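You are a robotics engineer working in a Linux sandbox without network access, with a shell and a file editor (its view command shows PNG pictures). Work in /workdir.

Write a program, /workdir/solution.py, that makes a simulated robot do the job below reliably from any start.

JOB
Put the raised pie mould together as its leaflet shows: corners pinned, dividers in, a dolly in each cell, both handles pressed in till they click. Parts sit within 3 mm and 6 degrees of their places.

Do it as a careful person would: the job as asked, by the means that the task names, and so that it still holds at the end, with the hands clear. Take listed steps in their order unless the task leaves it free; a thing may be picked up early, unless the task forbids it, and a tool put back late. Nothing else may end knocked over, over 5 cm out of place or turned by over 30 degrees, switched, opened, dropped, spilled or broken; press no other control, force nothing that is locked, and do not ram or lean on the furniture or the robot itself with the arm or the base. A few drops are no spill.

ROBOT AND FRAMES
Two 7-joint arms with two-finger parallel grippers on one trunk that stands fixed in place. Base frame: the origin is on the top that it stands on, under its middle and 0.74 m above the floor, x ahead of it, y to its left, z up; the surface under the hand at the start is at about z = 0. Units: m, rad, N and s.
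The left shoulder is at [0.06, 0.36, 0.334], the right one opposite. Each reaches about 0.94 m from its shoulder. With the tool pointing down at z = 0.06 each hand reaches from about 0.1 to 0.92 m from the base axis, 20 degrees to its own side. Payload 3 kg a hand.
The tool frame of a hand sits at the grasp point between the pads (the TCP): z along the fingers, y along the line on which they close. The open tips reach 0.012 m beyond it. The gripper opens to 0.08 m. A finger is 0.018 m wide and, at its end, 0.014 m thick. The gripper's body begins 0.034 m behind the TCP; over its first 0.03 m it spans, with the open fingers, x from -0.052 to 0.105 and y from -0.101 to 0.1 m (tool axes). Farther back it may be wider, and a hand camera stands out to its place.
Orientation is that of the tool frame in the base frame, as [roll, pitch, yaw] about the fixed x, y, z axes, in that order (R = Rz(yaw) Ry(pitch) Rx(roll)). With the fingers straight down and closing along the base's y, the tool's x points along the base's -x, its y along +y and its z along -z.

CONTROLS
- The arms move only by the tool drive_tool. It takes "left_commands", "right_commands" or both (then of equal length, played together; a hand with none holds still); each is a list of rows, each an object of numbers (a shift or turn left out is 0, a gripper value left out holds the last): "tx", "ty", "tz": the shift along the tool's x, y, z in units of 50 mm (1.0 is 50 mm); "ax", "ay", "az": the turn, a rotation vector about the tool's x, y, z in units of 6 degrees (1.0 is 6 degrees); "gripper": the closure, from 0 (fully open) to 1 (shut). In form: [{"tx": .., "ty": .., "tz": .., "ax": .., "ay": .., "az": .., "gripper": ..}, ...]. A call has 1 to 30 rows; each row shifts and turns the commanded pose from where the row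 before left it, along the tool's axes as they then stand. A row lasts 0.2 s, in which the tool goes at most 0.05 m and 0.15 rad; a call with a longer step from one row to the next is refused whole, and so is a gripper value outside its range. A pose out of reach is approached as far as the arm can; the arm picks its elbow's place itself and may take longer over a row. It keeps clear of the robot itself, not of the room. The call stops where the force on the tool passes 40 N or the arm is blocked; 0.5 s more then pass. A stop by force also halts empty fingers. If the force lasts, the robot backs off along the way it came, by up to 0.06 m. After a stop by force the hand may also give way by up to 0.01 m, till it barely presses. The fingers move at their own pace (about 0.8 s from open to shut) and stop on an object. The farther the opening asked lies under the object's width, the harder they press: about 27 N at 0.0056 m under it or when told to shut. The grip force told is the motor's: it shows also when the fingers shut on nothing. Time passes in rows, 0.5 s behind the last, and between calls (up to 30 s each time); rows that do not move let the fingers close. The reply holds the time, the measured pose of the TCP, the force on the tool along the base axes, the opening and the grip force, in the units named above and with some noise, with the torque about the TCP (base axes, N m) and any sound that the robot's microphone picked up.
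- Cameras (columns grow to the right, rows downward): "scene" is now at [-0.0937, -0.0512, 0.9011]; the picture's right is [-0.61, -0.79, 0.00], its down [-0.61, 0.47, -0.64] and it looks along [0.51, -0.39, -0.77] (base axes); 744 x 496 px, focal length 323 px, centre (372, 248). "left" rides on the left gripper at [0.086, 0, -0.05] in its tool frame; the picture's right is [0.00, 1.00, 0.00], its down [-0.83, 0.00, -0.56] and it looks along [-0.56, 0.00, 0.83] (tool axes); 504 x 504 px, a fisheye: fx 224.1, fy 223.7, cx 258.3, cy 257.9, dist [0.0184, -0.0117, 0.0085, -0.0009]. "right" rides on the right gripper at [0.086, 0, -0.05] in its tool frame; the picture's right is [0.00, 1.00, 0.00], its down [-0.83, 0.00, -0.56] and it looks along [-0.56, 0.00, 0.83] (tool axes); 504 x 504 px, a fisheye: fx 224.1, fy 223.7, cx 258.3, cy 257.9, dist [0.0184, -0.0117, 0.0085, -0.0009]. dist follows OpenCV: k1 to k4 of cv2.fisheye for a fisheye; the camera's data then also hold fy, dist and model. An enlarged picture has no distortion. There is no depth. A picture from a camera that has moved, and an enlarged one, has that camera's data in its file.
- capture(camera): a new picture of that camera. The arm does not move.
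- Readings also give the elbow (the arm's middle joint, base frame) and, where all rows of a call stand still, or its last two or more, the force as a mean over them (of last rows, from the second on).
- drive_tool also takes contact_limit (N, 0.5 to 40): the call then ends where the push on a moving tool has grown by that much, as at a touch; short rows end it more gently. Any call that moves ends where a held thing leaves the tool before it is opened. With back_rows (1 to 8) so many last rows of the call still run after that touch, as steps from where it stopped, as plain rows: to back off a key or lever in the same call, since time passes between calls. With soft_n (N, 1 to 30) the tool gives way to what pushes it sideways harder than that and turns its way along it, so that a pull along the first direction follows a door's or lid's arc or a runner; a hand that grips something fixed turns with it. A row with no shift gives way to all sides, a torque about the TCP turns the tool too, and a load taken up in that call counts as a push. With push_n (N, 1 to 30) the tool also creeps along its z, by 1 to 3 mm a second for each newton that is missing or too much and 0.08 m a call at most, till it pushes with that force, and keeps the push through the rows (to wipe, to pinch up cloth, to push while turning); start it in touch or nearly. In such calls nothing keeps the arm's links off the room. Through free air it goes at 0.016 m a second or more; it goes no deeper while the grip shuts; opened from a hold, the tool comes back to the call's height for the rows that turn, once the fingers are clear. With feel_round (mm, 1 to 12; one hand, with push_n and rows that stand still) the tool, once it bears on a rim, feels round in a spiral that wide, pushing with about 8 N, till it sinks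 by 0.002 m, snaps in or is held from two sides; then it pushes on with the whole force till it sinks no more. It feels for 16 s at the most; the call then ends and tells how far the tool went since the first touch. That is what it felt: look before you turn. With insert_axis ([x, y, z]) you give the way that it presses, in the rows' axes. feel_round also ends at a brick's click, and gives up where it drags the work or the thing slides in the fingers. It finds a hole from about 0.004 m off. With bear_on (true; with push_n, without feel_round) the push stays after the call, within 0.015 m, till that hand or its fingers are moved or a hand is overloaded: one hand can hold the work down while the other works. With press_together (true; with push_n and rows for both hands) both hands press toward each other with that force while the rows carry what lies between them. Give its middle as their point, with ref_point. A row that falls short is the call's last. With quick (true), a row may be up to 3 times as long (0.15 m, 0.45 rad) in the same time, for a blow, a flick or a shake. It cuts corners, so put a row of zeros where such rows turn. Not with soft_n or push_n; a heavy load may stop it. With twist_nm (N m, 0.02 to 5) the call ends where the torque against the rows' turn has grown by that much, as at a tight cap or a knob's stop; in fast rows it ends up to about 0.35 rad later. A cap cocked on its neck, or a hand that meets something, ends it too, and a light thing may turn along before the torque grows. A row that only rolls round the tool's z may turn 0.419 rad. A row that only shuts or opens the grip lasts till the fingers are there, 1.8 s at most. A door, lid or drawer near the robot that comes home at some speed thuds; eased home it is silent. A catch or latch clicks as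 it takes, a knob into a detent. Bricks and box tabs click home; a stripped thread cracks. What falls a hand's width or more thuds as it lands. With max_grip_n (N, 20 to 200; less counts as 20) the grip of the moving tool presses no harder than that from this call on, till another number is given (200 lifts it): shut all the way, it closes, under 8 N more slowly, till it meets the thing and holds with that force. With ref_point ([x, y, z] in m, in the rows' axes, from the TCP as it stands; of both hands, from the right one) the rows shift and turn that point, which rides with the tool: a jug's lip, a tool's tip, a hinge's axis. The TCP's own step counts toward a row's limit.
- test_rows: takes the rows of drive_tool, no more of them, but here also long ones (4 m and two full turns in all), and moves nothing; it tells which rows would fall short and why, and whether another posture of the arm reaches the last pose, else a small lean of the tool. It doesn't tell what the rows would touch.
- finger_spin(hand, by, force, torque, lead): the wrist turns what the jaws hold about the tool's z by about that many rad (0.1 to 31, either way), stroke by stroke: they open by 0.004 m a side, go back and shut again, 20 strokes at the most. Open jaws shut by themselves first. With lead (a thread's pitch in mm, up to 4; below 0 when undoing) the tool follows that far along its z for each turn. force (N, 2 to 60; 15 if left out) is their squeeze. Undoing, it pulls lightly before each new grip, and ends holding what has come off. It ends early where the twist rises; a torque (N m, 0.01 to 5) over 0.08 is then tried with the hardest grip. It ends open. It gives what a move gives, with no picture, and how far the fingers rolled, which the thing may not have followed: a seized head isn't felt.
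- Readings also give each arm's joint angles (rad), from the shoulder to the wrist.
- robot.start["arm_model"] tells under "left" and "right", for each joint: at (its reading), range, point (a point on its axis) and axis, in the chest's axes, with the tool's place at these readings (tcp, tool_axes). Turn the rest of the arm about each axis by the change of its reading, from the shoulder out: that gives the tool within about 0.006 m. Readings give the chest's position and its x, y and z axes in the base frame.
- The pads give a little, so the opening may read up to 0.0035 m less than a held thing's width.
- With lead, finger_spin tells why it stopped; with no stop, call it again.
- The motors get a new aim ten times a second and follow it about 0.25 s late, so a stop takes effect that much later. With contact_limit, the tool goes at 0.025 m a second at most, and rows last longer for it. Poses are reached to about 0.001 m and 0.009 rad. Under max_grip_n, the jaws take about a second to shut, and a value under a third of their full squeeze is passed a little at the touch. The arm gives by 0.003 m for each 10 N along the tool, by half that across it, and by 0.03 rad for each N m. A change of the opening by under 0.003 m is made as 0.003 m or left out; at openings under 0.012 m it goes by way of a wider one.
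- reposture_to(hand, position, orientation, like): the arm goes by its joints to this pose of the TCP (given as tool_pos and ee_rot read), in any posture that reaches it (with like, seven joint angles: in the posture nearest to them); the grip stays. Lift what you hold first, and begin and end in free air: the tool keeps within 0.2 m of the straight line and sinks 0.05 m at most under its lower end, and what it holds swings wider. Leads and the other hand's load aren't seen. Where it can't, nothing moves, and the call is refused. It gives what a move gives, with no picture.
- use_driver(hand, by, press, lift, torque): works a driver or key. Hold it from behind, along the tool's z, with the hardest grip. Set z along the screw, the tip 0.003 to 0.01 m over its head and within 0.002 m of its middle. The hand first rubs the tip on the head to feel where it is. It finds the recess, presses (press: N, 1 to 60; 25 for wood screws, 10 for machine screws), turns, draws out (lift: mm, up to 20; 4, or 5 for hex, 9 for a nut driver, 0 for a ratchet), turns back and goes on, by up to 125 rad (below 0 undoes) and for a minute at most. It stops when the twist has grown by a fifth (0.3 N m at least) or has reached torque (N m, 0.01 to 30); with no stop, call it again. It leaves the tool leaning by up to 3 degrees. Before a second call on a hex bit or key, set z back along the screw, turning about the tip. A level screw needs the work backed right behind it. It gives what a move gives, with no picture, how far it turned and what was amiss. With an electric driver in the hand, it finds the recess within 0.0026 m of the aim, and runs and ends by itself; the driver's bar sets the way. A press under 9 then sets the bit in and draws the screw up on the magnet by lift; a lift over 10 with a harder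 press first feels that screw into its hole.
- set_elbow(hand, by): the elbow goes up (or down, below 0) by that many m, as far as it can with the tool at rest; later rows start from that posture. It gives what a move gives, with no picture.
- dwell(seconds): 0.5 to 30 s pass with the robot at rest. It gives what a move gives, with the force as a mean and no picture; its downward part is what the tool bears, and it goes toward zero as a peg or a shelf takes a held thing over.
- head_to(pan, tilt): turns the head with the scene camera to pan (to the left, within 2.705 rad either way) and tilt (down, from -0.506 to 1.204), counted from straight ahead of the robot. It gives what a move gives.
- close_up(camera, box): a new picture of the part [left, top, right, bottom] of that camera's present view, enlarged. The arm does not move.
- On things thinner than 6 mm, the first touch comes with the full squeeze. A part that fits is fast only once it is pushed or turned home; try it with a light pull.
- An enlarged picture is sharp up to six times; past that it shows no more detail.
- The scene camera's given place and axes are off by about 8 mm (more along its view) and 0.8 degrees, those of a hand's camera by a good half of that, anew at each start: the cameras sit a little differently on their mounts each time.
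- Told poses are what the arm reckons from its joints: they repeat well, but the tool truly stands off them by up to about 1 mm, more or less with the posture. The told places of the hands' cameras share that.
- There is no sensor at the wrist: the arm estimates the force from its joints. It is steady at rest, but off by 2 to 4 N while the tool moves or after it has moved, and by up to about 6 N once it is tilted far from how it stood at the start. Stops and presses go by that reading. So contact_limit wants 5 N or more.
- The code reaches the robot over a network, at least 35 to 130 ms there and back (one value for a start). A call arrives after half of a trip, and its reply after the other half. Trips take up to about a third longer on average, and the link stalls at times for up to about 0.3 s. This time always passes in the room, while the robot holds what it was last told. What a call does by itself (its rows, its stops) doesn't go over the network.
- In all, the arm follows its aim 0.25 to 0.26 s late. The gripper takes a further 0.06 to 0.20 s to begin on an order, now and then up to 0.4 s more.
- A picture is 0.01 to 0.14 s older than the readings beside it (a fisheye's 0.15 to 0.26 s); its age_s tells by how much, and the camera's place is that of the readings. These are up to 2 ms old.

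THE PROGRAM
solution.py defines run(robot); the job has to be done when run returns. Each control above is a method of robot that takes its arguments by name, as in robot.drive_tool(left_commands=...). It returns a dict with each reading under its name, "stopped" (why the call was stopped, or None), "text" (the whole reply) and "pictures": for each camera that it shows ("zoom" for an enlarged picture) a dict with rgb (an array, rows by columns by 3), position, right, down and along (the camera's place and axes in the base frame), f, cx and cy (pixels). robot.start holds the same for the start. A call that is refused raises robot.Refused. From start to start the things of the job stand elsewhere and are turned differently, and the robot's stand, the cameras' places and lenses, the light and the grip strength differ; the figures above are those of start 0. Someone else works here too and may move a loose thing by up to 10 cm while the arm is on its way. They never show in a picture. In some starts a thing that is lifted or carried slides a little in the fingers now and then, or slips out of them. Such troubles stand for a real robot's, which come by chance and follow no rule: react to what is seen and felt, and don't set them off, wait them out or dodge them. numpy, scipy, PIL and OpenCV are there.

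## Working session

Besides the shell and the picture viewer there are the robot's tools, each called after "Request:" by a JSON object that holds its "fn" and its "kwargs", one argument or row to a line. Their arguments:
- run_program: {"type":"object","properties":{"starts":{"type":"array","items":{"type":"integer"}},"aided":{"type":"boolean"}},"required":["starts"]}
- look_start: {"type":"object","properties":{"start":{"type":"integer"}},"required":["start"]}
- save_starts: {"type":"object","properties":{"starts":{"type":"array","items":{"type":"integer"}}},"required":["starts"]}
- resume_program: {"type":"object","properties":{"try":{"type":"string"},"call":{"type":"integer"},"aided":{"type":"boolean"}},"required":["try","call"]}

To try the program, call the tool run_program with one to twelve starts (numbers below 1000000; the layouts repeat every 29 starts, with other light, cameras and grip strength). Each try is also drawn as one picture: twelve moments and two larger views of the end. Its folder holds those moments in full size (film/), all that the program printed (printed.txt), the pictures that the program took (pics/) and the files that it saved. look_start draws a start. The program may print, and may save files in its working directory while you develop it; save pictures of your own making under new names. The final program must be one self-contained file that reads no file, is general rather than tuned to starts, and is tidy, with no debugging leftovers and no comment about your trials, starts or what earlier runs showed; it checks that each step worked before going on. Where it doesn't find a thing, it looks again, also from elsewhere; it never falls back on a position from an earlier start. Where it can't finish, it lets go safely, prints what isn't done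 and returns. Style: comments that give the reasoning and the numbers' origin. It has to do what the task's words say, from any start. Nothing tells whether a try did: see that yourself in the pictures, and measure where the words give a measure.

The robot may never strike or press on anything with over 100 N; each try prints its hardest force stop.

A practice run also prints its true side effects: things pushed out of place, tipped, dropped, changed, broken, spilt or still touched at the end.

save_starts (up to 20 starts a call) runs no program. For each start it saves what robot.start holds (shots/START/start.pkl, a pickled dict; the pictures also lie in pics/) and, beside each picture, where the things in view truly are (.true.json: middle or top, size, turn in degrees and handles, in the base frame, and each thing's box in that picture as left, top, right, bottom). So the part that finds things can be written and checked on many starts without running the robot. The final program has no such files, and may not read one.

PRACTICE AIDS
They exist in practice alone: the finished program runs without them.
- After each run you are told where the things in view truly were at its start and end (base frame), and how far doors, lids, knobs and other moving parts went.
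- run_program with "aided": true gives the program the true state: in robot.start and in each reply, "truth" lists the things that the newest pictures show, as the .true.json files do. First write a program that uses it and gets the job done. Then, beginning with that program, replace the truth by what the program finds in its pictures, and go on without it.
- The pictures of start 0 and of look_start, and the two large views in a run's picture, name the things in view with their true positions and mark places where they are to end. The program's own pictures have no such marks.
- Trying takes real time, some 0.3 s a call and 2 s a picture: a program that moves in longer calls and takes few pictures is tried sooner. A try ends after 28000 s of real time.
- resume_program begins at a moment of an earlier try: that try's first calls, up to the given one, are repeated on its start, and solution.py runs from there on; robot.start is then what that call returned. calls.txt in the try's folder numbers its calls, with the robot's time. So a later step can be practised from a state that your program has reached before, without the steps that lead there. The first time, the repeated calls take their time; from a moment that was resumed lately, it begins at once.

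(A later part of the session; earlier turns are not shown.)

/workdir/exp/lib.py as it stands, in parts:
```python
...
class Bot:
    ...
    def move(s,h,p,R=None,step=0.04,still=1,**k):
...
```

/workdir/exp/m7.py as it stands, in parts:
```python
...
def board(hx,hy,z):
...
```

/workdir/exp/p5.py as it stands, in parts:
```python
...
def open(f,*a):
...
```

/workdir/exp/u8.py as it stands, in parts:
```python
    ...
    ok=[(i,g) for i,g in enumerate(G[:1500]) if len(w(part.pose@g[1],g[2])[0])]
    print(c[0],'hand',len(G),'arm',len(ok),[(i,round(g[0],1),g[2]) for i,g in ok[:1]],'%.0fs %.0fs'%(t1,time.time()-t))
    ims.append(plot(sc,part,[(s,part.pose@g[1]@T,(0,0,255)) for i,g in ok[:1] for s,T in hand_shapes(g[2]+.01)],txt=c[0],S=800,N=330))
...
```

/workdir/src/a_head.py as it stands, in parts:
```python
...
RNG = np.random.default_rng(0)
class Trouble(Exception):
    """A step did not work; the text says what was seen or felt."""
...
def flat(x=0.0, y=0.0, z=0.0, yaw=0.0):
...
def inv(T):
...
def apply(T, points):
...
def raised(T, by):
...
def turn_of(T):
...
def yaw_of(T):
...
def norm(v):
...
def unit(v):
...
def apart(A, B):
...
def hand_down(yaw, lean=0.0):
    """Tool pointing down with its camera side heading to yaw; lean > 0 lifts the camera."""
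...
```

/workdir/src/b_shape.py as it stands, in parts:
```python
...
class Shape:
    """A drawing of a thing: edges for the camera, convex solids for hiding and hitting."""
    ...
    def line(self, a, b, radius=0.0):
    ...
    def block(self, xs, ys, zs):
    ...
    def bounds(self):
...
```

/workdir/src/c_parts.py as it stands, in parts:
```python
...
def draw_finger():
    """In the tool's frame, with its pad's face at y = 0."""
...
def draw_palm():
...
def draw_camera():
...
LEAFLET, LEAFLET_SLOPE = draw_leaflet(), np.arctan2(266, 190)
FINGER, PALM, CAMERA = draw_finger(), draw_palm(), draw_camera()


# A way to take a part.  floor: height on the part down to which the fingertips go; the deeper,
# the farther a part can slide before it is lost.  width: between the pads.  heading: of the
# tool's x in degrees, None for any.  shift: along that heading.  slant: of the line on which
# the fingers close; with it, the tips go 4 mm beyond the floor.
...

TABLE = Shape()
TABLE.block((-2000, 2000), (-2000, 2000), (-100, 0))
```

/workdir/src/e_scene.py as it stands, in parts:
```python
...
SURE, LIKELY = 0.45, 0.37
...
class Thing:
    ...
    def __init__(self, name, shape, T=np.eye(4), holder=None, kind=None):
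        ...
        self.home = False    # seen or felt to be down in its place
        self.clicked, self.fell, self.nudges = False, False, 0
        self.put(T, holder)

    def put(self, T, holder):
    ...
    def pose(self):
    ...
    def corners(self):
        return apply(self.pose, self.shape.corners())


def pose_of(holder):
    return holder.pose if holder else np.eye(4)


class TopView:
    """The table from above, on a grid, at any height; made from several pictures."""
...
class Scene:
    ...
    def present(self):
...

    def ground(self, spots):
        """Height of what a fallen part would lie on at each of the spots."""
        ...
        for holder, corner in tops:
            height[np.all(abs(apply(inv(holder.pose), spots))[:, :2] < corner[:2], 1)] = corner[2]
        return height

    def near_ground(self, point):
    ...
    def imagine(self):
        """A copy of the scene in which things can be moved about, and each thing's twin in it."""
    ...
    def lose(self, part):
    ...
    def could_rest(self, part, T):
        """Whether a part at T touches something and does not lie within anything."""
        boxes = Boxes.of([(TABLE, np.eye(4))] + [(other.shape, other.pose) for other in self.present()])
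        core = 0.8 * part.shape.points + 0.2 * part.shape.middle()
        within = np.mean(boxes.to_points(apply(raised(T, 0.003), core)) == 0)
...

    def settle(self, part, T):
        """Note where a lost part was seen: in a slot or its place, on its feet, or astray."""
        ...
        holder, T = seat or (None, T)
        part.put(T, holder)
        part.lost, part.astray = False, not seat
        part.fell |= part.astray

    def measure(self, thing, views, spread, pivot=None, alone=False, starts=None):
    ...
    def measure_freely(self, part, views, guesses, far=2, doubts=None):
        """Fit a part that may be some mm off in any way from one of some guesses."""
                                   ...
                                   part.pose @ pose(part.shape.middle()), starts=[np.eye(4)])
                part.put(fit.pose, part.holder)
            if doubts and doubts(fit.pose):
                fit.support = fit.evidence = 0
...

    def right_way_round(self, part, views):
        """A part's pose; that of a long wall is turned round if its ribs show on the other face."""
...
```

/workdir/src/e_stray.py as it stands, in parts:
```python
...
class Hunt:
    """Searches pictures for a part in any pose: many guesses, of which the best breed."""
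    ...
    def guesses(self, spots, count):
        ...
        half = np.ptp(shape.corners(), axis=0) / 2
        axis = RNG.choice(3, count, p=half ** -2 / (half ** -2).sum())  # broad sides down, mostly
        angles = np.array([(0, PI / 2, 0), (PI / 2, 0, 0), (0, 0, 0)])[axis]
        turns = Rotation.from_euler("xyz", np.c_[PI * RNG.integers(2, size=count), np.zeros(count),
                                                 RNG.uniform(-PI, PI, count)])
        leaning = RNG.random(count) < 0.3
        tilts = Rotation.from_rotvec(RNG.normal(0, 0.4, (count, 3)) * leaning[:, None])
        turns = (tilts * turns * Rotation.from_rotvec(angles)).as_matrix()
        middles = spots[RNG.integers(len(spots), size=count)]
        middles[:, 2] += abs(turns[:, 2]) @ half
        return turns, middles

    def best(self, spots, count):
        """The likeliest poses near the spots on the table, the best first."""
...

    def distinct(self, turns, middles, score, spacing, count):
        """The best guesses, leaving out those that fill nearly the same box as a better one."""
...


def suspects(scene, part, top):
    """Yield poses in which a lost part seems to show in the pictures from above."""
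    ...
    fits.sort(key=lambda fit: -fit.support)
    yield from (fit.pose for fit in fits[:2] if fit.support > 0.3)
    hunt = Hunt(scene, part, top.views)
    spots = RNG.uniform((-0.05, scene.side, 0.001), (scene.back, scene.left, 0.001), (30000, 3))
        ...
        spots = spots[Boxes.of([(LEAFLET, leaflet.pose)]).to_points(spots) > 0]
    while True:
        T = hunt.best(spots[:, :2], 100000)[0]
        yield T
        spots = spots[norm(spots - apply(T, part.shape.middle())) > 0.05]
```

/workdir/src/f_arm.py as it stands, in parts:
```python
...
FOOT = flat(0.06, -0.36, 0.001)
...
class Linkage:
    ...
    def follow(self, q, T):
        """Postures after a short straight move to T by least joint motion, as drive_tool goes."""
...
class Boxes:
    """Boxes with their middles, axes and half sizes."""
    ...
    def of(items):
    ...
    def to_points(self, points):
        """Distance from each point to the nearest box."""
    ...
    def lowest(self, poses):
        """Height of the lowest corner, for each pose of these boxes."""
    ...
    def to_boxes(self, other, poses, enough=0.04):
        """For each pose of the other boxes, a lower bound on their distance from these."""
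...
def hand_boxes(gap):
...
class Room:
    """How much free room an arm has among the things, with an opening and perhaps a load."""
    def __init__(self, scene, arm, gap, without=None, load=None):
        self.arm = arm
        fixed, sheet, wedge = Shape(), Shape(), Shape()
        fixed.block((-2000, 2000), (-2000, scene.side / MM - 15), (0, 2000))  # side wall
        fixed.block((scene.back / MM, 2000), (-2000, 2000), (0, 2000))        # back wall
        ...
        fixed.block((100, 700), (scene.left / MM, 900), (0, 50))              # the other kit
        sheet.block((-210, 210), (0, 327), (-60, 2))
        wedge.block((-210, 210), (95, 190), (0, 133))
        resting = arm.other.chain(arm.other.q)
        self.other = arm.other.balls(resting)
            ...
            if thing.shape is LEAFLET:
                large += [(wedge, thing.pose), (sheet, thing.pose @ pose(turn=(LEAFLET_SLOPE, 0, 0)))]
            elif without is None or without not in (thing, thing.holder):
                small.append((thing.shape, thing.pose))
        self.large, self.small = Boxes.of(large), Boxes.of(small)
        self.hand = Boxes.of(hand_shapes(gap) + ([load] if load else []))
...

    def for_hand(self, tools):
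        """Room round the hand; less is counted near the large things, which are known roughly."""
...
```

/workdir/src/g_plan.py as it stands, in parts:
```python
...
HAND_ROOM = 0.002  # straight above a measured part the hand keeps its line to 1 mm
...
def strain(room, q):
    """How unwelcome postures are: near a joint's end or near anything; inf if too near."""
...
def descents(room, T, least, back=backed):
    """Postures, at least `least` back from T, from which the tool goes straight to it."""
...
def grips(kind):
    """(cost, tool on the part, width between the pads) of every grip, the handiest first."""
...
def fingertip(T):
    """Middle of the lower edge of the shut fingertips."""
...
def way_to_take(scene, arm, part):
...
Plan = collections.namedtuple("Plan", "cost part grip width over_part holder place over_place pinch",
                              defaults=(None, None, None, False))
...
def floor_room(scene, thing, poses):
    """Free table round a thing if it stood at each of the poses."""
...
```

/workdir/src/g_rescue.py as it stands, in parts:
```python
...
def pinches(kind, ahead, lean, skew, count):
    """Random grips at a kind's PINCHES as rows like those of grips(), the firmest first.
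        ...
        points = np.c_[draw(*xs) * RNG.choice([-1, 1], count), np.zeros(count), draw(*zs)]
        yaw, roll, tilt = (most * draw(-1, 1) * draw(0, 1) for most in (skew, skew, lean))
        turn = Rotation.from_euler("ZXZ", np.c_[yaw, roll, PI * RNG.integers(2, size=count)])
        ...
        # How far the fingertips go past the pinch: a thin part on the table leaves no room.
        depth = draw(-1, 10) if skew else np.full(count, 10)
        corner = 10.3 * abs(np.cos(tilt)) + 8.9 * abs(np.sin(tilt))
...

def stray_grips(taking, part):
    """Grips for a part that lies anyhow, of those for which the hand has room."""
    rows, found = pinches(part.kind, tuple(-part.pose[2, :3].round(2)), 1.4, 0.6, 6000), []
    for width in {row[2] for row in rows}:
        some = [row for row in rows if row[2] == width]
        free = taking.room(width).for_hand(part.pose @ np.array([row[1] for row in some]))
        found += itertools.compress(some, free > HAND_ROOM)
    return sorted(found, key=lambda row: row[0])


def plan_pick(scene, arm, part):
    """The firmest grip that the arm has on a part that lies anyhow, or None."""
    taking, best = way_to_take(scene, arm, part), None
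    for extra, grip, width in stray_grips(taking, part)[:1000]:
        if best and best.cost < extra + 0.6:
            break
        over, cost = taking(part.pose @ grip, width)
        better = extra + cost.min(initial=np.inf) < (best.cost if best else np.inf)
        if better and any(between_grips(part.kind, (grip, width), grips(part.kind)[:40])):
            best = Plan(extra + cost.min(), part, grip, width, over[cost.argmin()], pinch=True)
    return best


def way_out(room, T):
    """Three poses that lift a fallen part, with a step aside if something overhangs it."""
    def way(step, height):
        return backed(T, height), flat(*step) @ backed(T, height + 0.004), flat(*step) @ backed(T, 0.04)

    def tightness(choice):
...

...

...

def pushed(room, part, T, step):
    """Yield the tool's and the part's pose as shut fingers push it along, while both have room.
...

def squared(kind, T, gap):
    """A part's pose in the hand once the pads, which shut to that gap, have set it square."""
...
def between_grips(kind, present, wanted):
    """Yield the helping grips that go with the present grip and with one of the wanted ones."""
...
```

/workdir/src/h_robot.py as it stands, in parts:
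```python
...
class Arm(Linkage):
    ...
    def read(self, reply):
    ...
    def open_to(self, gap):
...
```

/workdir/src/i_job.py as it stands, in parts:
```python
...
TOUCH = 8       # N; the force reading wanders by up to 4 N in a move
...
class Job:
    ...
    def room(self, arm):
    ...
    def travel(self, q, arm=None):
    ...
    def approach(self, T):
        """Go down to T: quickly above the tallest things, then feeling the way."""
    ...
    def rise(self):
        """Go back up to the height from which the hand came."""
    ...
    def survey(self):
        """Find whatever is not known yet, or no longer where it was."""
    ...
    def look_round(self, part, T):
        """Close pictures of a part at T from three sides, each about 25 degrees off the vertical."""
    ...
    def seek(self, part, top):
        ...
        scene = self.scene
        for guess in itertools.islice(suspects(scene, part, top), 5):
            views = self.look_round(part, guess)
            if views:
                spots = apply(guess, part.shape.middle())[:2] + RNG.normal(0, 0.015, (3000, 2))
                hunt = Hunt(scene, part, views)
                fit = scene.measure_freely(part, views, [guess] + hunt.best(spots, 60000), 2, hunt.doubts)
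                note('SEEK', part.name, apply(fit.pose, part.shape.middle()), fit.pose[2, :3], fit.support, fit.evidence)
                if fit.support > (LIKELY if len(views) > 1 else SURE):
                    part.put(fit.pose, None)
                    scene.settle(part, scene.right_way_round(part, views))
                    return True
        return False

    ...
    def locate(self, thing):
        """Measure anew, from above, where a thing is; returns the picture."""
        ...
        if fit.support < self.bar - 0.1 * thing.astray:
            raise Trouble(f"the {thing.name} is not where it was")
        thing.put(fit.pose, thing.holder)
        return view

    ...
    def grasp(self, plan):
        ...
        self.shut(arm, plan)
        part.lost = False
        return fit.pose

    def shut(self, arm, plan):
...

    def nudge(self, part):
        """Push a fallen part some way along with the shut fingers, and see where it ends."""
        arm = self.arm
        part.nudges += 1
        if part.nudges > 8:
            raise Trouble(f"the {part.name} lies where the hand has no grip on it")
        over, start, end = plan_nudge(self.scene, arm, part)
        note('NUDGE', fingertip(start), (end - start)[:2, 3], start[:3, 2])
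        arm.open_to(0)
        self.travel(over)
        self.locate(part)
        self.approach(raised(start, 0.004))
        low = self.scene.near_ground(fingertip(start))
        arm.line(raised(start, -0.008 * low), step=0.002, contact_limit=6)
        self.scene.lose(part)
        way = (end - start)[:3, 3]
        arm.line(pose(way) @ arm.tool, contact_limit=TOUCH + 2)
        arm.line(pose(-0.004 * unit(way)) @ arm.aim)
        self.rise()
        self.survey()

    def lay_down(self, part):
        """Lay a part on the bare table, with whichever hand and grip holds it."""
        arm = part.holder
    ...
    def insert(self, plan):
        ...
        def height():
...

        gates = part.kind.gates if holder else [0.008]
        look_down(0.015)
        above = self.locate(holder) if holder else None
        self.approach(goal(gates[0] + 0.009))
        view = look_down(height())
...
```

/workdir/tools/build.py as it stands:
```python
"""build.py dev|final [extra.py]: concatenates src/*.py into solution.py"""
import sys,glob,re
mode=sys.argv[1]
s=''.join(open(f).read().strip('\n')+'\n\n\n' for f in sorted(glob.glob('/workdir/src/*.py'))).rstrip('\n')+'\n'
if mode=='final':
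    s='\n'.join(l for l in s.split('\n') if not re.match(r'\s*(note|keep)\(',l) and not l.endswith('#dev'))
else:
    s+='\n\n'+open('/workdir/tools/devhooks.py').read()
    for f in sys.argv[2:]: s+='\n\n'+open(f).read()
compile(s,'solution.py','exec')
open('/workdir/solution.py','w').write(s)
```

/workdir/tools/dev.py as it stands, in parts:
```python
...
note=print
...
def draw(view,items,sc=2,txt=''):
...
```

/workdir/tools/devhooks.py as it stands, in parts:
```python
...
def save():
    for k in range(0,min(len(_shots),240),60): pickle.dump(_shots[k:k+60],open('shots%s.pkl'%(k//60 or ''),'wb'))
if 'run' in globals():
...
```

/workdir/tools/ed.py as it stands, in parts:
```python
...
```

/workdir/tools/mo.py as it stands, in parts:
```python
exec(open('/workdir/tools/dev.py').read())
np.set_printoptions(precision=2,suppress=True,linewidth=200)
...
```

```bash
cd /workdir && mkdir -p bak && cp -r src bak/src_043 && cat > /tmp/e1.py <<'EOF'
exec(open('/workdir/tools/ed.py').read())
sub('i_job.py',
'''        gates = part.kind.gates if holder else [0.008]
''','''        gates = part.kind.gates
        if holder is not scene.base:  # a slot in the wood, or the bare table
            gates = [holder.shape.bounds()[1][2] - plan.place[2, 3] if holder else 0.008]
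''',
'''        for guess in itertools.islice(suspects(scene, part, top), 5):
            views = self.look_round(part, guess)
            if views:
                spots = apply(guess, part.shape.middle())[:2] + RNG.normal(0, 0.015, (3000, 2))
                hunt = Hunt(scene, part, views)
                fit = scene.measure_freely(part, views, [guess] + hunt.best(spots, 60000), 2, hunt.doubts)
                note(''','''        for guess in itertools.islice(suspects(scene, part, top), 5):
            views = self.look_round(part, guess)
            part.not_at.append(apply(guess, part.shape.middle()))
            if views:
                fit = Hunt(scene, part, views).close_in(guess)
                note(''',
'''                    scene.settle(part, scene.right_way_round(part, views))
''','''                    scene.settle(part, scene.right_way_round(part, views))
                    part.not_at.clear()
''',
'''            raise Trouble(f"the {thing.name} is not where it was")
        thing.put(fit.pose, thing.holder)
''','''            raise Trouble(f"the {thing.name} is not where it was")
        thing.put(self.scene.rested(thing, fit.pose), thing.holder)
''',
'''        part.put(fit.pose, part.holder)
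        T, part.local''','''        stood = scene.rested(part, fit.pose)
        part.put(stood, part.holder)
        T, part.local''',
'''        part.lost = False
        return fit.pose
''','''        part.lost = False
        return stood
''')
between('i_job.py','    def nudge(self, part):','    def lay_down(','''    def nudge(self, part):
        """Push a fallen part, or what hems it in, with the shut fingers, and see where it ends."""
        arm = self.arm
        part.nudges += 1
        if part.nudges > 8:
            raise Trouble(f"the {part.name} lies where the hand has no grip on it")
        thing, over, start, end = plan_nudge(self.scene, arm, part)
        note('NUDGE', thing.name, fingertip(start), (end - start)[:2, 3], start[:3, 2])
        arm.open_to(0)
        self.travel(over)
        self.locate(thing)
        self.approach(raised(start, 0.004))
        low = thing is part and self.scene.near_ground(fingertip(start))
        arm.line(raised(start, -0.008 * low), step=0.002, contact_limit=6)
        self.scene.lose(part)
        thing.nudges += thing is not part
        way = (end - start)[:3, 3]
        arm.line(pose(way) @ arm.tool, contact_limit=TOUCH + (2 if thing is part else 8))
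        arm.line(pose(-0.004 * unit(way)) @ arm.aim)
        self.rise()
        self.survey()

''')
sub('e_scene.py',
'''        self.clicked, self.fell, self.nudges = False, False, 0
''','''        self.clicked, self.fell, self.nudges = False, False, 0
        self.not_at = collections.deque(maxlen=15)  # where it was lately sought in vain
''',
'''    def ground(self, spots):''','''    def ground(self, spots, inset=0):''',
'''            height[np.all(abs(apply(inv(holder.pose), spots))[:, :2] < corner[:2], 1)] = corner[2]
        return height
''','''            beyond = abs(apply(inv(holder.pose), spots)) - corner
            height[beyond[:, :2].max(1) < -inset] = corner[2]
        return height

    def rested(self, part, T):
        """Raise a fallen part out of what it lies on: from above, heights are some mm unsure."""
        points = apply(T, part.shape.points)
        sunk = (self.ground(points, 0.003) - points[:, 2]).max()
        return raised(T, sunk) if part.astray and 0 < sunk < 0.005 else T
''',
'''        boxes = Boxes.of([(TABLE, np.eye(4))] + [(other.shape, other.pose) for other in self.present()])
''','''        boxes = Boxes.of(sum((other.bulk() for other in self.present()), [(TABLE, np.eye(4))]))
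''',
'''        part.put(T, holder)
        part.lost, part.astray = False, not seat
''','''        part.lost, part.astray = False, not seat
        part.put(self.rested(part, T), holder)
''',
'''        return apply(self.pose, self.shape.corners())
''','''        return apply(self.pose, self.shape.corners())

    def bulk(self):
        """(shape, pose) of what fills its room; one box would not do for the leaning leaflet."""
        if self.shape is LEAFLET:
            return [(WEDGE, self.pose), (SHEET, self.pose @ pose(turn=LEAFLET_SLOPE * X))]
        return [(self.shape, self.pose)]
''')
sub('f_arm.py',
'''        fixed, sheet, wedge = Shape(), Shape(), Shape()
''','''        fixed = Shape()
''',
'''        sheet.block((-210, 210), (0, 327), (-60, 2))
        wedge.block((-210, 210), (95, 190), (0, 133))
''','',
'''                large += [(wedge, thing.pose), (sheet, thing.pose @ pose(turn=(LEAFLET_SLOPE, 0, 0)))]
''','''                large += thing.bulk()
''',
'''                small.append((thing.shape, thing.pose))
''','''                small += thing.bulk()
''')
sub('c_parts.py','''
TABLE = Shape()
TABLE.block((-2000, 2000), (-2000, 2000), (-100, 0))
''','',
'''FINGER, PALM, CAMERA = draw_finger(), draw_palm(), draw_camera()
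''','''FINGER, PALM, CAMERA = draw_finger(), draw_palm(), draw_camera()
TABLE, SHEET, WEDGE = Shape(), Shape(), Shape()
TABLE.block((-2000, 2000), (-2000, 2000), (-100, 0))
SHEET.block((-210, 210), (0, 327), (-60, 2))  # the leaflet, and the wedge behind it
WEDGE.block((-210, 210), (95, 190), (0, 133))
''')
sub('e_stray.py',
'''        axis = RNG.choice(3, count, p=half ** -2 / (half ** -2).sum())  # broad sides down, mostly
''','''        leaning = RNG.random(count) < 0.4
        axis = RNG.choice(3, count, p=half ** -2 / (half ** -2).sum())  # broad sides down, mostly
        axis[leaning & (RNG.random(count) < 0.3)] = 2                   # caught as it fell
''',
'''        leaning = RNG.random(count) < 0.3
''','',
'''        middles[:, 2] += abs''','''        middles[leaning, 2] *= RNG.random(leaning.sum())
        middles[:, 2] += abs''',
'''    def distinct(self''','''    def close_in(self, guess):
        """The best fit near a guess; a middling one may be a wrong pose at the right spot."""
        part, fits = self.part, []
        spots = apply(guess, part.shape.middle())[:2] + RNG.normal(0, 0.015, (3000, 2))
        while not fits or len(fits) < 3 and 0.25 < fits[-1].support < 0.55:
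            guesses = [fits[-1].pose if fits else guess] + self.best(spots, 60000)
            fits.append(self.scene.measure_freely(part, self.views, guesses, 2, self.doubts))
        return max(fits, key=lambda fit: fit.evidence)

    def distinct(self''',
'''    yield from (fit.pose for fit in fits[:2] if fit.support > 0.3)
''','''    yield from (fit.pose for fit in fits[:2] if fit.support > (LIKELY if part.not_at else 0.3))
''',
'''    while True:
        T = hunt.best(spots[:, :2], 100000)[0]
        yield T
        spots = spots[norm(spots - apply(T, part.shape.middle())) > 0.05]
''','''    while True:
        for spot in part.not_at:
            spots = spots[norm((spots - spot)[:, :2]) > 0.04]
        yield hunt.best(spots[:, :2], 100000)[0]
''')
sub('g_rescue.py',
'''(most * draw(-1, 1) * draw(0, 1) for most in (skew, skew, lean))''','''(most * draw(-1, 1) ** 3 for most in (skew, skew, lean))''',
'''        depth = draw(-1, 10) if skew else''','''        depth = 11 * draw(0, 1) ** 2 - 1 if skew else''',
'''1.4, 0.6, 6000), []''','''1.4, 0.6, 12000), []''')
between('g_rescue.py','def pushed(','def squared(','''def pushed(room, thing, T, step):
    """Yield the tool's and a thing's pose as shut fingers push it along, while both have room.

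    The fingers are slippery, so they push square to the surface that they meet; the thing gives
    way as if its weight rested on all its edges alike.
    """
    P, points, hand = thing.pose, thing.shape.points[::4], hand_boxes(0)
    if not thing.kind:  # of a board only the top is drawn
        points = np.r_[points, points * (X + Y)]
    gyration = apply(P, points)[:, :2].var(0).sum()
    # Its pose is known to 2 mm, so some of its points seem to lie within what it touches.
    sunk = [(room.small.to_points(apply(raised(P, 0.002), points)) == 0).sum() + 6]
    while room.for_hand(T[None])[0] > HAND_ROOM and sunk[-1] <= sunk[0]:
        yield T, P
        T, world = pose(step) @ T, apply(P, points)
        probes = world[:, None] + 1e-4 * np.array([0 * X, X, Y])
        gaps = hand.to_points(apply(inv(raised(T, -0.002)), probes))
        i = gaps[:, 0].argmin()
        normal = np.r_[gaps[i, 1:] - gaps[i, 0], 0] / 1e-4
        if gaps[i, 0] < 0.003:
            middle = apply(P, thing.shape.middle())
            moment = np.cross(world[i] - middle, normal)[2]
            push = (0.003 - gaps[i, 0]) / (normal @ normal + moment ** 2 / gyration + 0.1)
            P = pose(middle + push * normal, push * moment / gyration * Z) @ pose(-middle) @ P
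            sunk.append((room.small.to_points(apply(raised(P, 0.002), points)) == 0).sum())
            off_the_table = step[0] < 0 and world[:, 0].min() < 0.02
            # Half of the 5 cm and 30 degrees by which the task lets other things move.
            too_far = apart(P, thing.pose) > 0.025 or norm(turn_of(inv(P) @ thing.pose)) > 0.25
            if off_the_table or room.large.to_points(world).min() == 0 or too_far and not thing.kind:
                return


def beside(scene, room, thing, count=4000):
    """Yield random poses of the shut hand with its tips just beside a thing, and low at it."""
    points, boxes = thing.corners(), Boxes.of(thing.bulk())
    hands = [hand_down(yaw, lean) for yaw, lean in RNG.normal((0, 0.15), (9, 0.5), (count, 2))]
    tools = np.array([pose(-fingertip(T)) @ T for T in hands])
    offsets = tools[:, :3, 3].copy()
    low, high = points.min(0) - 0.025, np.r_[points.max(0)[:2] + 0.025, points[:, 2].mean()]
    for _ in range(60):
        tips = RNG.uniform(low, high, (count, 3))
        tips[:, 2] = np.maximum(tips[:, 2], scene.ground(tips) + 0.003)
        tools[:, :3, 3] = tips + offsets
        near = tools[abs(boxes.to_boxes(room.hand, tools, 0.01) - 0.006) < 0.003]
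        yield from near[room.for_hand(near) > HAND_ROOM]


def pushes(scene, arm, thing):
    """Yield (cost, the thing's pose after it, posture, start, end) of random pushes at a thing."""
    around, beyond = Room(scene, arm, 0), Room(scene, arm, 0, without=thing)
    points = apply(thing.pose, thing.shape.points)
    for T in itertools.islice(beside(scene, around, thing), 1500):
        step = 0.002 * unit((points[RNG.integers(len(points))] - fingertip(T)) * (X + Y))
        over, cost = descents(around, T, 0.05)
        steps = RNG.integers(15, 45) if len(over) else 0
        way, q = list(itertools.islice(pushed(beyond, thing, T, step), steps)), over
        for end, P in way[::5] + way[-1:]:
            q = arm.follow(q, end)
            cost = np.maximum(cost, strain(beyond, q))
        if np.isfinite(cost).any() and norm(apply(P, thing.shape.points) - points).max() > 0.01:
            yield cost.min(), P, over[cost.argmin()], T, end


def plan_nudge(scene, arm, part):
    """(thing, posture, start, end) of the push that leaves the hand most room at a fallen part."""
    points, found = apply(part.pose, part.shape.points), []
    boards = [board for board in (scene.base, scene.rack, scene.block) if not board.nudges
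              and Boxes.of(board.bulk()).to_points(points).min() < 0.02 > points[:, 2].min() * 2]
    for thing in [part] + boards:
        for cost, P, *push in itertools.islice(pushes(scene, arm, thing), 25):
            later, twin = scene.imagine()
            twin[thing].put(P, None)
            if thing is not part and floor_room(later, twin[thing], [P])[0] < 0.004:
                continue
            pick, T = plan_pick(later, arm, twin[part]), twin[part].pose
            # Where no one push is enough, it should end on open table before the arm.
            around = Boxes.of(sum((other.bulk() for other in later.present()
                                   if other is not twin[part]), []))
            free = np.minimum(around.to_points(apply(T, part.shape.points)), 0.04).mean()
            cost = 0.3 * cost + 3 * (thing is not part)
            cost += pick.cost - 50 * free if pick else 99 - 500 * free + 50 * apart(T, FOOT @ flat(0.3))
            found.append((cost, thing, *push))
            note('      nudge', thing.name, cost, (P - thing.pose)[:2, 3], yaw_of(P @ inv(thing.pose)))
    if not found:
        raise Trouble(f"the hand has no way to get at the {part.name}")
    return min(found, key=lambda row: row[0])[1:]


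''')
EOF
python /tmp/e1.py && cat > exp/w1.py <<'EOF'
exec(open('/workdir/tools/dev.py').read())
N=[];note=lambda *a:N.append(a)
for run,i in ('043_start140',84),('043_start140',94),('043_start146',93),('043_start146',108),('043_start140',105),('043_start140',158):
    sc,a,S=state(run,i);part=next(t for t in sc.things if t.astray);t=time.time();part.put(sc.rested(part,part.pose),None)
    G=stray_grips(way_to_take(sc,a,part),part);p=plan_pick(sc,a,part)
    print(run,i,part.name,apply(part.pose,part.shape.middle()),'grips',len(G),'pick',p and p.cost.round(1),'%.0fs'%(time.time()-t))
    if not p or p.cost>7:
        N.clear();t=time.time()
        try: plan_nudge(sc,a,part)
        except Trouble as e: print(e)
        print('   %d %.0fs'%(len(N),time.time()-t),*['%s %.1f %s %.2f;'%n[1:] for n in sorted(N,key=lambda n:n[2])[:3]])
EOF
OMP_NUM_THREADS=1 python exp/w1.py
```

```text
Still running in the background as job /tmp/bash_jobs.1000/f803fc5a7f8d (pid 3274).
```

```bash
cd /workdir && kill -- -$(cat /tmp/bash_jobs.1000/f803fc5a7f8d/pid); cat > exp/w3.py <<'EOF'
exec(open('/workdir/tools/dev.py').read())
import cProfile,pstats
note=lambda *a:None
def f():
  for run,i in ('043_start140',84),('043_start140',94),('043_start146',93),('043_start146',108),('043_start140',105),('043_start140',158):
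    sc,a,S=state(run,i);part=next(t for t in sc.things if t.astray);t=time.time();part.put(sc.rested(part,part.pose),None)
    G=stray_grips(way_to_take(sc,a,part),part);t1=time.time();p=plan_pick(sc,a,part)
    print(run,i,part.name,apply(part.pose,part.shape.middle()),'grips',len(G),'pick',p and p.cost.round(1),'%.0fs %.0fs'%(t1-t,time.time()-t1),flush=True)
cProfile.run('f()','/tmp/p');pstats.Stats('/tmp/p').sort_stats('cumtime').print_stats(12)
EOF
OMP_NUM_THREADS=1 timeout 500 python exp/w3.py | cut -c1-130 | grep -v '^$'
```

```text
043_start140 84 divider [0.182 0.122 0.021] grips 745 pick 4.1 1s 2s
043_start140 94 divider [0.169 0.196 0.012] grips 809 pick 6.0 1s 8s
043_start146 93 handle [ 0.367 -0.432  0.018] grips 2 pick 7.1 2s 3s
043_start146 108 handle [ 0.356 -0.444  0.006] grips 0 pick None 2s 2s
043_start140 105 divider [0.189 0.201 0.002] grips 26 pick None 1s 1s
043_start140 158 divider [0.127 0.25  0.002] grips 381 pick None 1s 3s
Sun Jan  3 21:42:30 2027    /tmp/p
         7166345 function calls (7162461 primitive calls) in 26.252 seconds
   Ordered by: cumulative time
   List reduced from 359 to 12 due to restriction <12>
   ncalls  tottime  percall  cumtime  percall filename:lineno(function)
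        1    0.000    0.000   26.252   26.252 {built-in method builtins.exec}
        1    0.001    0.001   26.252   26.252 <string>:1(<module>)
        1    0.003    0.003   26.251   26.251 /workdir/exp/w3.py:4(f)
        6    0.010    0.002   19.217    3.203 /workdir/src/g_rescue.py:58(plan_pick)
    14892    7.887    0.001   13.320    0.001 /workdir/src/f_arm.py:134(to_boxes)
       12    0.340    0.028   12.372    1.031 /workdir/src/g_rescue.py:48(stray_grips)
     1094    0.055    0.000   11.300    0.010 /workdir/src/f_arm.py:184(for_hand)
      948    0.014    0.000   11.124    0.012 /workdir/src/g_plan.py:91(__call__)
      948    0.109    0.000   11.102    0.012 /workdir/src/g_plan.py:32(descents)
     2007    0.059    0.000    5.713    0.003 /workdir/src/g_plan.py:12(strain)
     2007    0.392    0.000    5.061    0.003 /workdir/src/f_arm.py:189(for_arm)
   140371    4.767    0.000    4.767    0.000 {method 'reduce' of 'numpy.ufunc' objects}
```

```bash
cd /workdir && cat > /tmp/e2.py <<'EOF'
exec(open('/workdir/tools/ed.py').read())
between('g_rescue.py','def stray_grips(','def way_out(','''def stray_grips(taking, part):
    """Grips for a part that lies anyhow, of those for which the hand has room."""
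    rows, found = pinches(part.kind, tuple(-part.pose[2, :3].round(2)), 1.4, 0.6, 20000), []
    for width in {row[2] for row in rows}:
        some, room = [row for row in rows if row[2] == width], taking.room(width)
        tools = part.pose @ np.array([row[1] for row in some])
        free = room.hand.lowest(tools) > HAND_ROOM
        if free.any():
            free[free] = room.for_hand(tools[free]) > HAND_ROOM
        found += itertools.compress(some, free)
    return sorted(found, key=lambda row: row[0])


def plan_pick(scene, arm, part, tries=600):
    """The firmest grip that the arm has on a part that lies anyhow, or None."""
    taking, best = way_to_take(scene, arm, part), None
    rows = stray_grips(taking, part)
    for extra, grip, width in rows[::len(rows) // tries + 1]:
        if best and best.cost < extra + 0.6:
            break
        over, cost = taking(part.pose @ grip, width)
        better = extra + cost.min(initial=np.inf) < (best.cost if best else np.inf)
        if better and any(between_grips(part.kind, (grip, width), grips(part.kind)[:40])):
            best = Plan(extra + cost.min(), part, grip, width, over[cost.argmin()], pinch=True)
    return best


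''')
sub('g_rescue.py','plan_pick(later, arm, twin[part]), twin','plan_pick(later, arm, twin[part], 30), twin')
EOF
python /tmp/e2.py; sed -i "s/^    print(run,i/    print(end='',flush=True);print(run,i/; s/('043_start140',84),('043_start140',94),//" exp/w1.py; OMP_NUM_THREADS=1 timeout 570 python -u exp/w1.py
```

```text
043_start146 93 handle [ 0.367 -0.432  0.018] grips 7 pick 7.2 6s
   40 156s handle 3.1 [-0.017  0.025] -0.06; handle 4.8 [-0.01  -0.002] 0.01; handle 4.9 [ 0.005 -0.013] 0.23;
043_start146 108 handle [ 0.356 -0.444  0.006] grips 0 pick None 2s
   12 129s block 7.5 [ 0.022 -0.006] -0.02; block 7.6 [ 0.024 -0.006] 0.06; block 94.8 [ 0.008 -0.023] 0.06;
043_start140 105 divider [0.189 0.201 0.002] grips 47 pick None 1s
   29 40s divider 118.4 [-0.049  0.004] 0.22; divider 118.9 [-0.044  0.002] 0.19; divider 119.3 [-0.04   0.022] -0.18;
043_start140 158 divider [0.127 0.25  0.002] grips 672 pick None 3s
   1 15s divider 117.2 [-0.003  0.009] 0.03;
```

```bash
cd /workdir && sed -i "s/^DROPS=.*/DROPS=['short wall','long wall','divider','dolly','handle']/" exp/x10.py && cat >> exp/x10.py <<'EOF'
_print=print
def print(*a,**k):
    if k or not str(a[0]).startswith('Looking'): _print(*a,**k)
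EOF
python tools/build.py dev exp/x10.py && python -c "import ast;ast.parse(open('solution.py').read())"; sed -i 's/min(len(_shots),240)/min(len(_shots),360)/' tools/devhooks.py; python tools/build.py dev exp/x10.py
```

```text
(no output)
```

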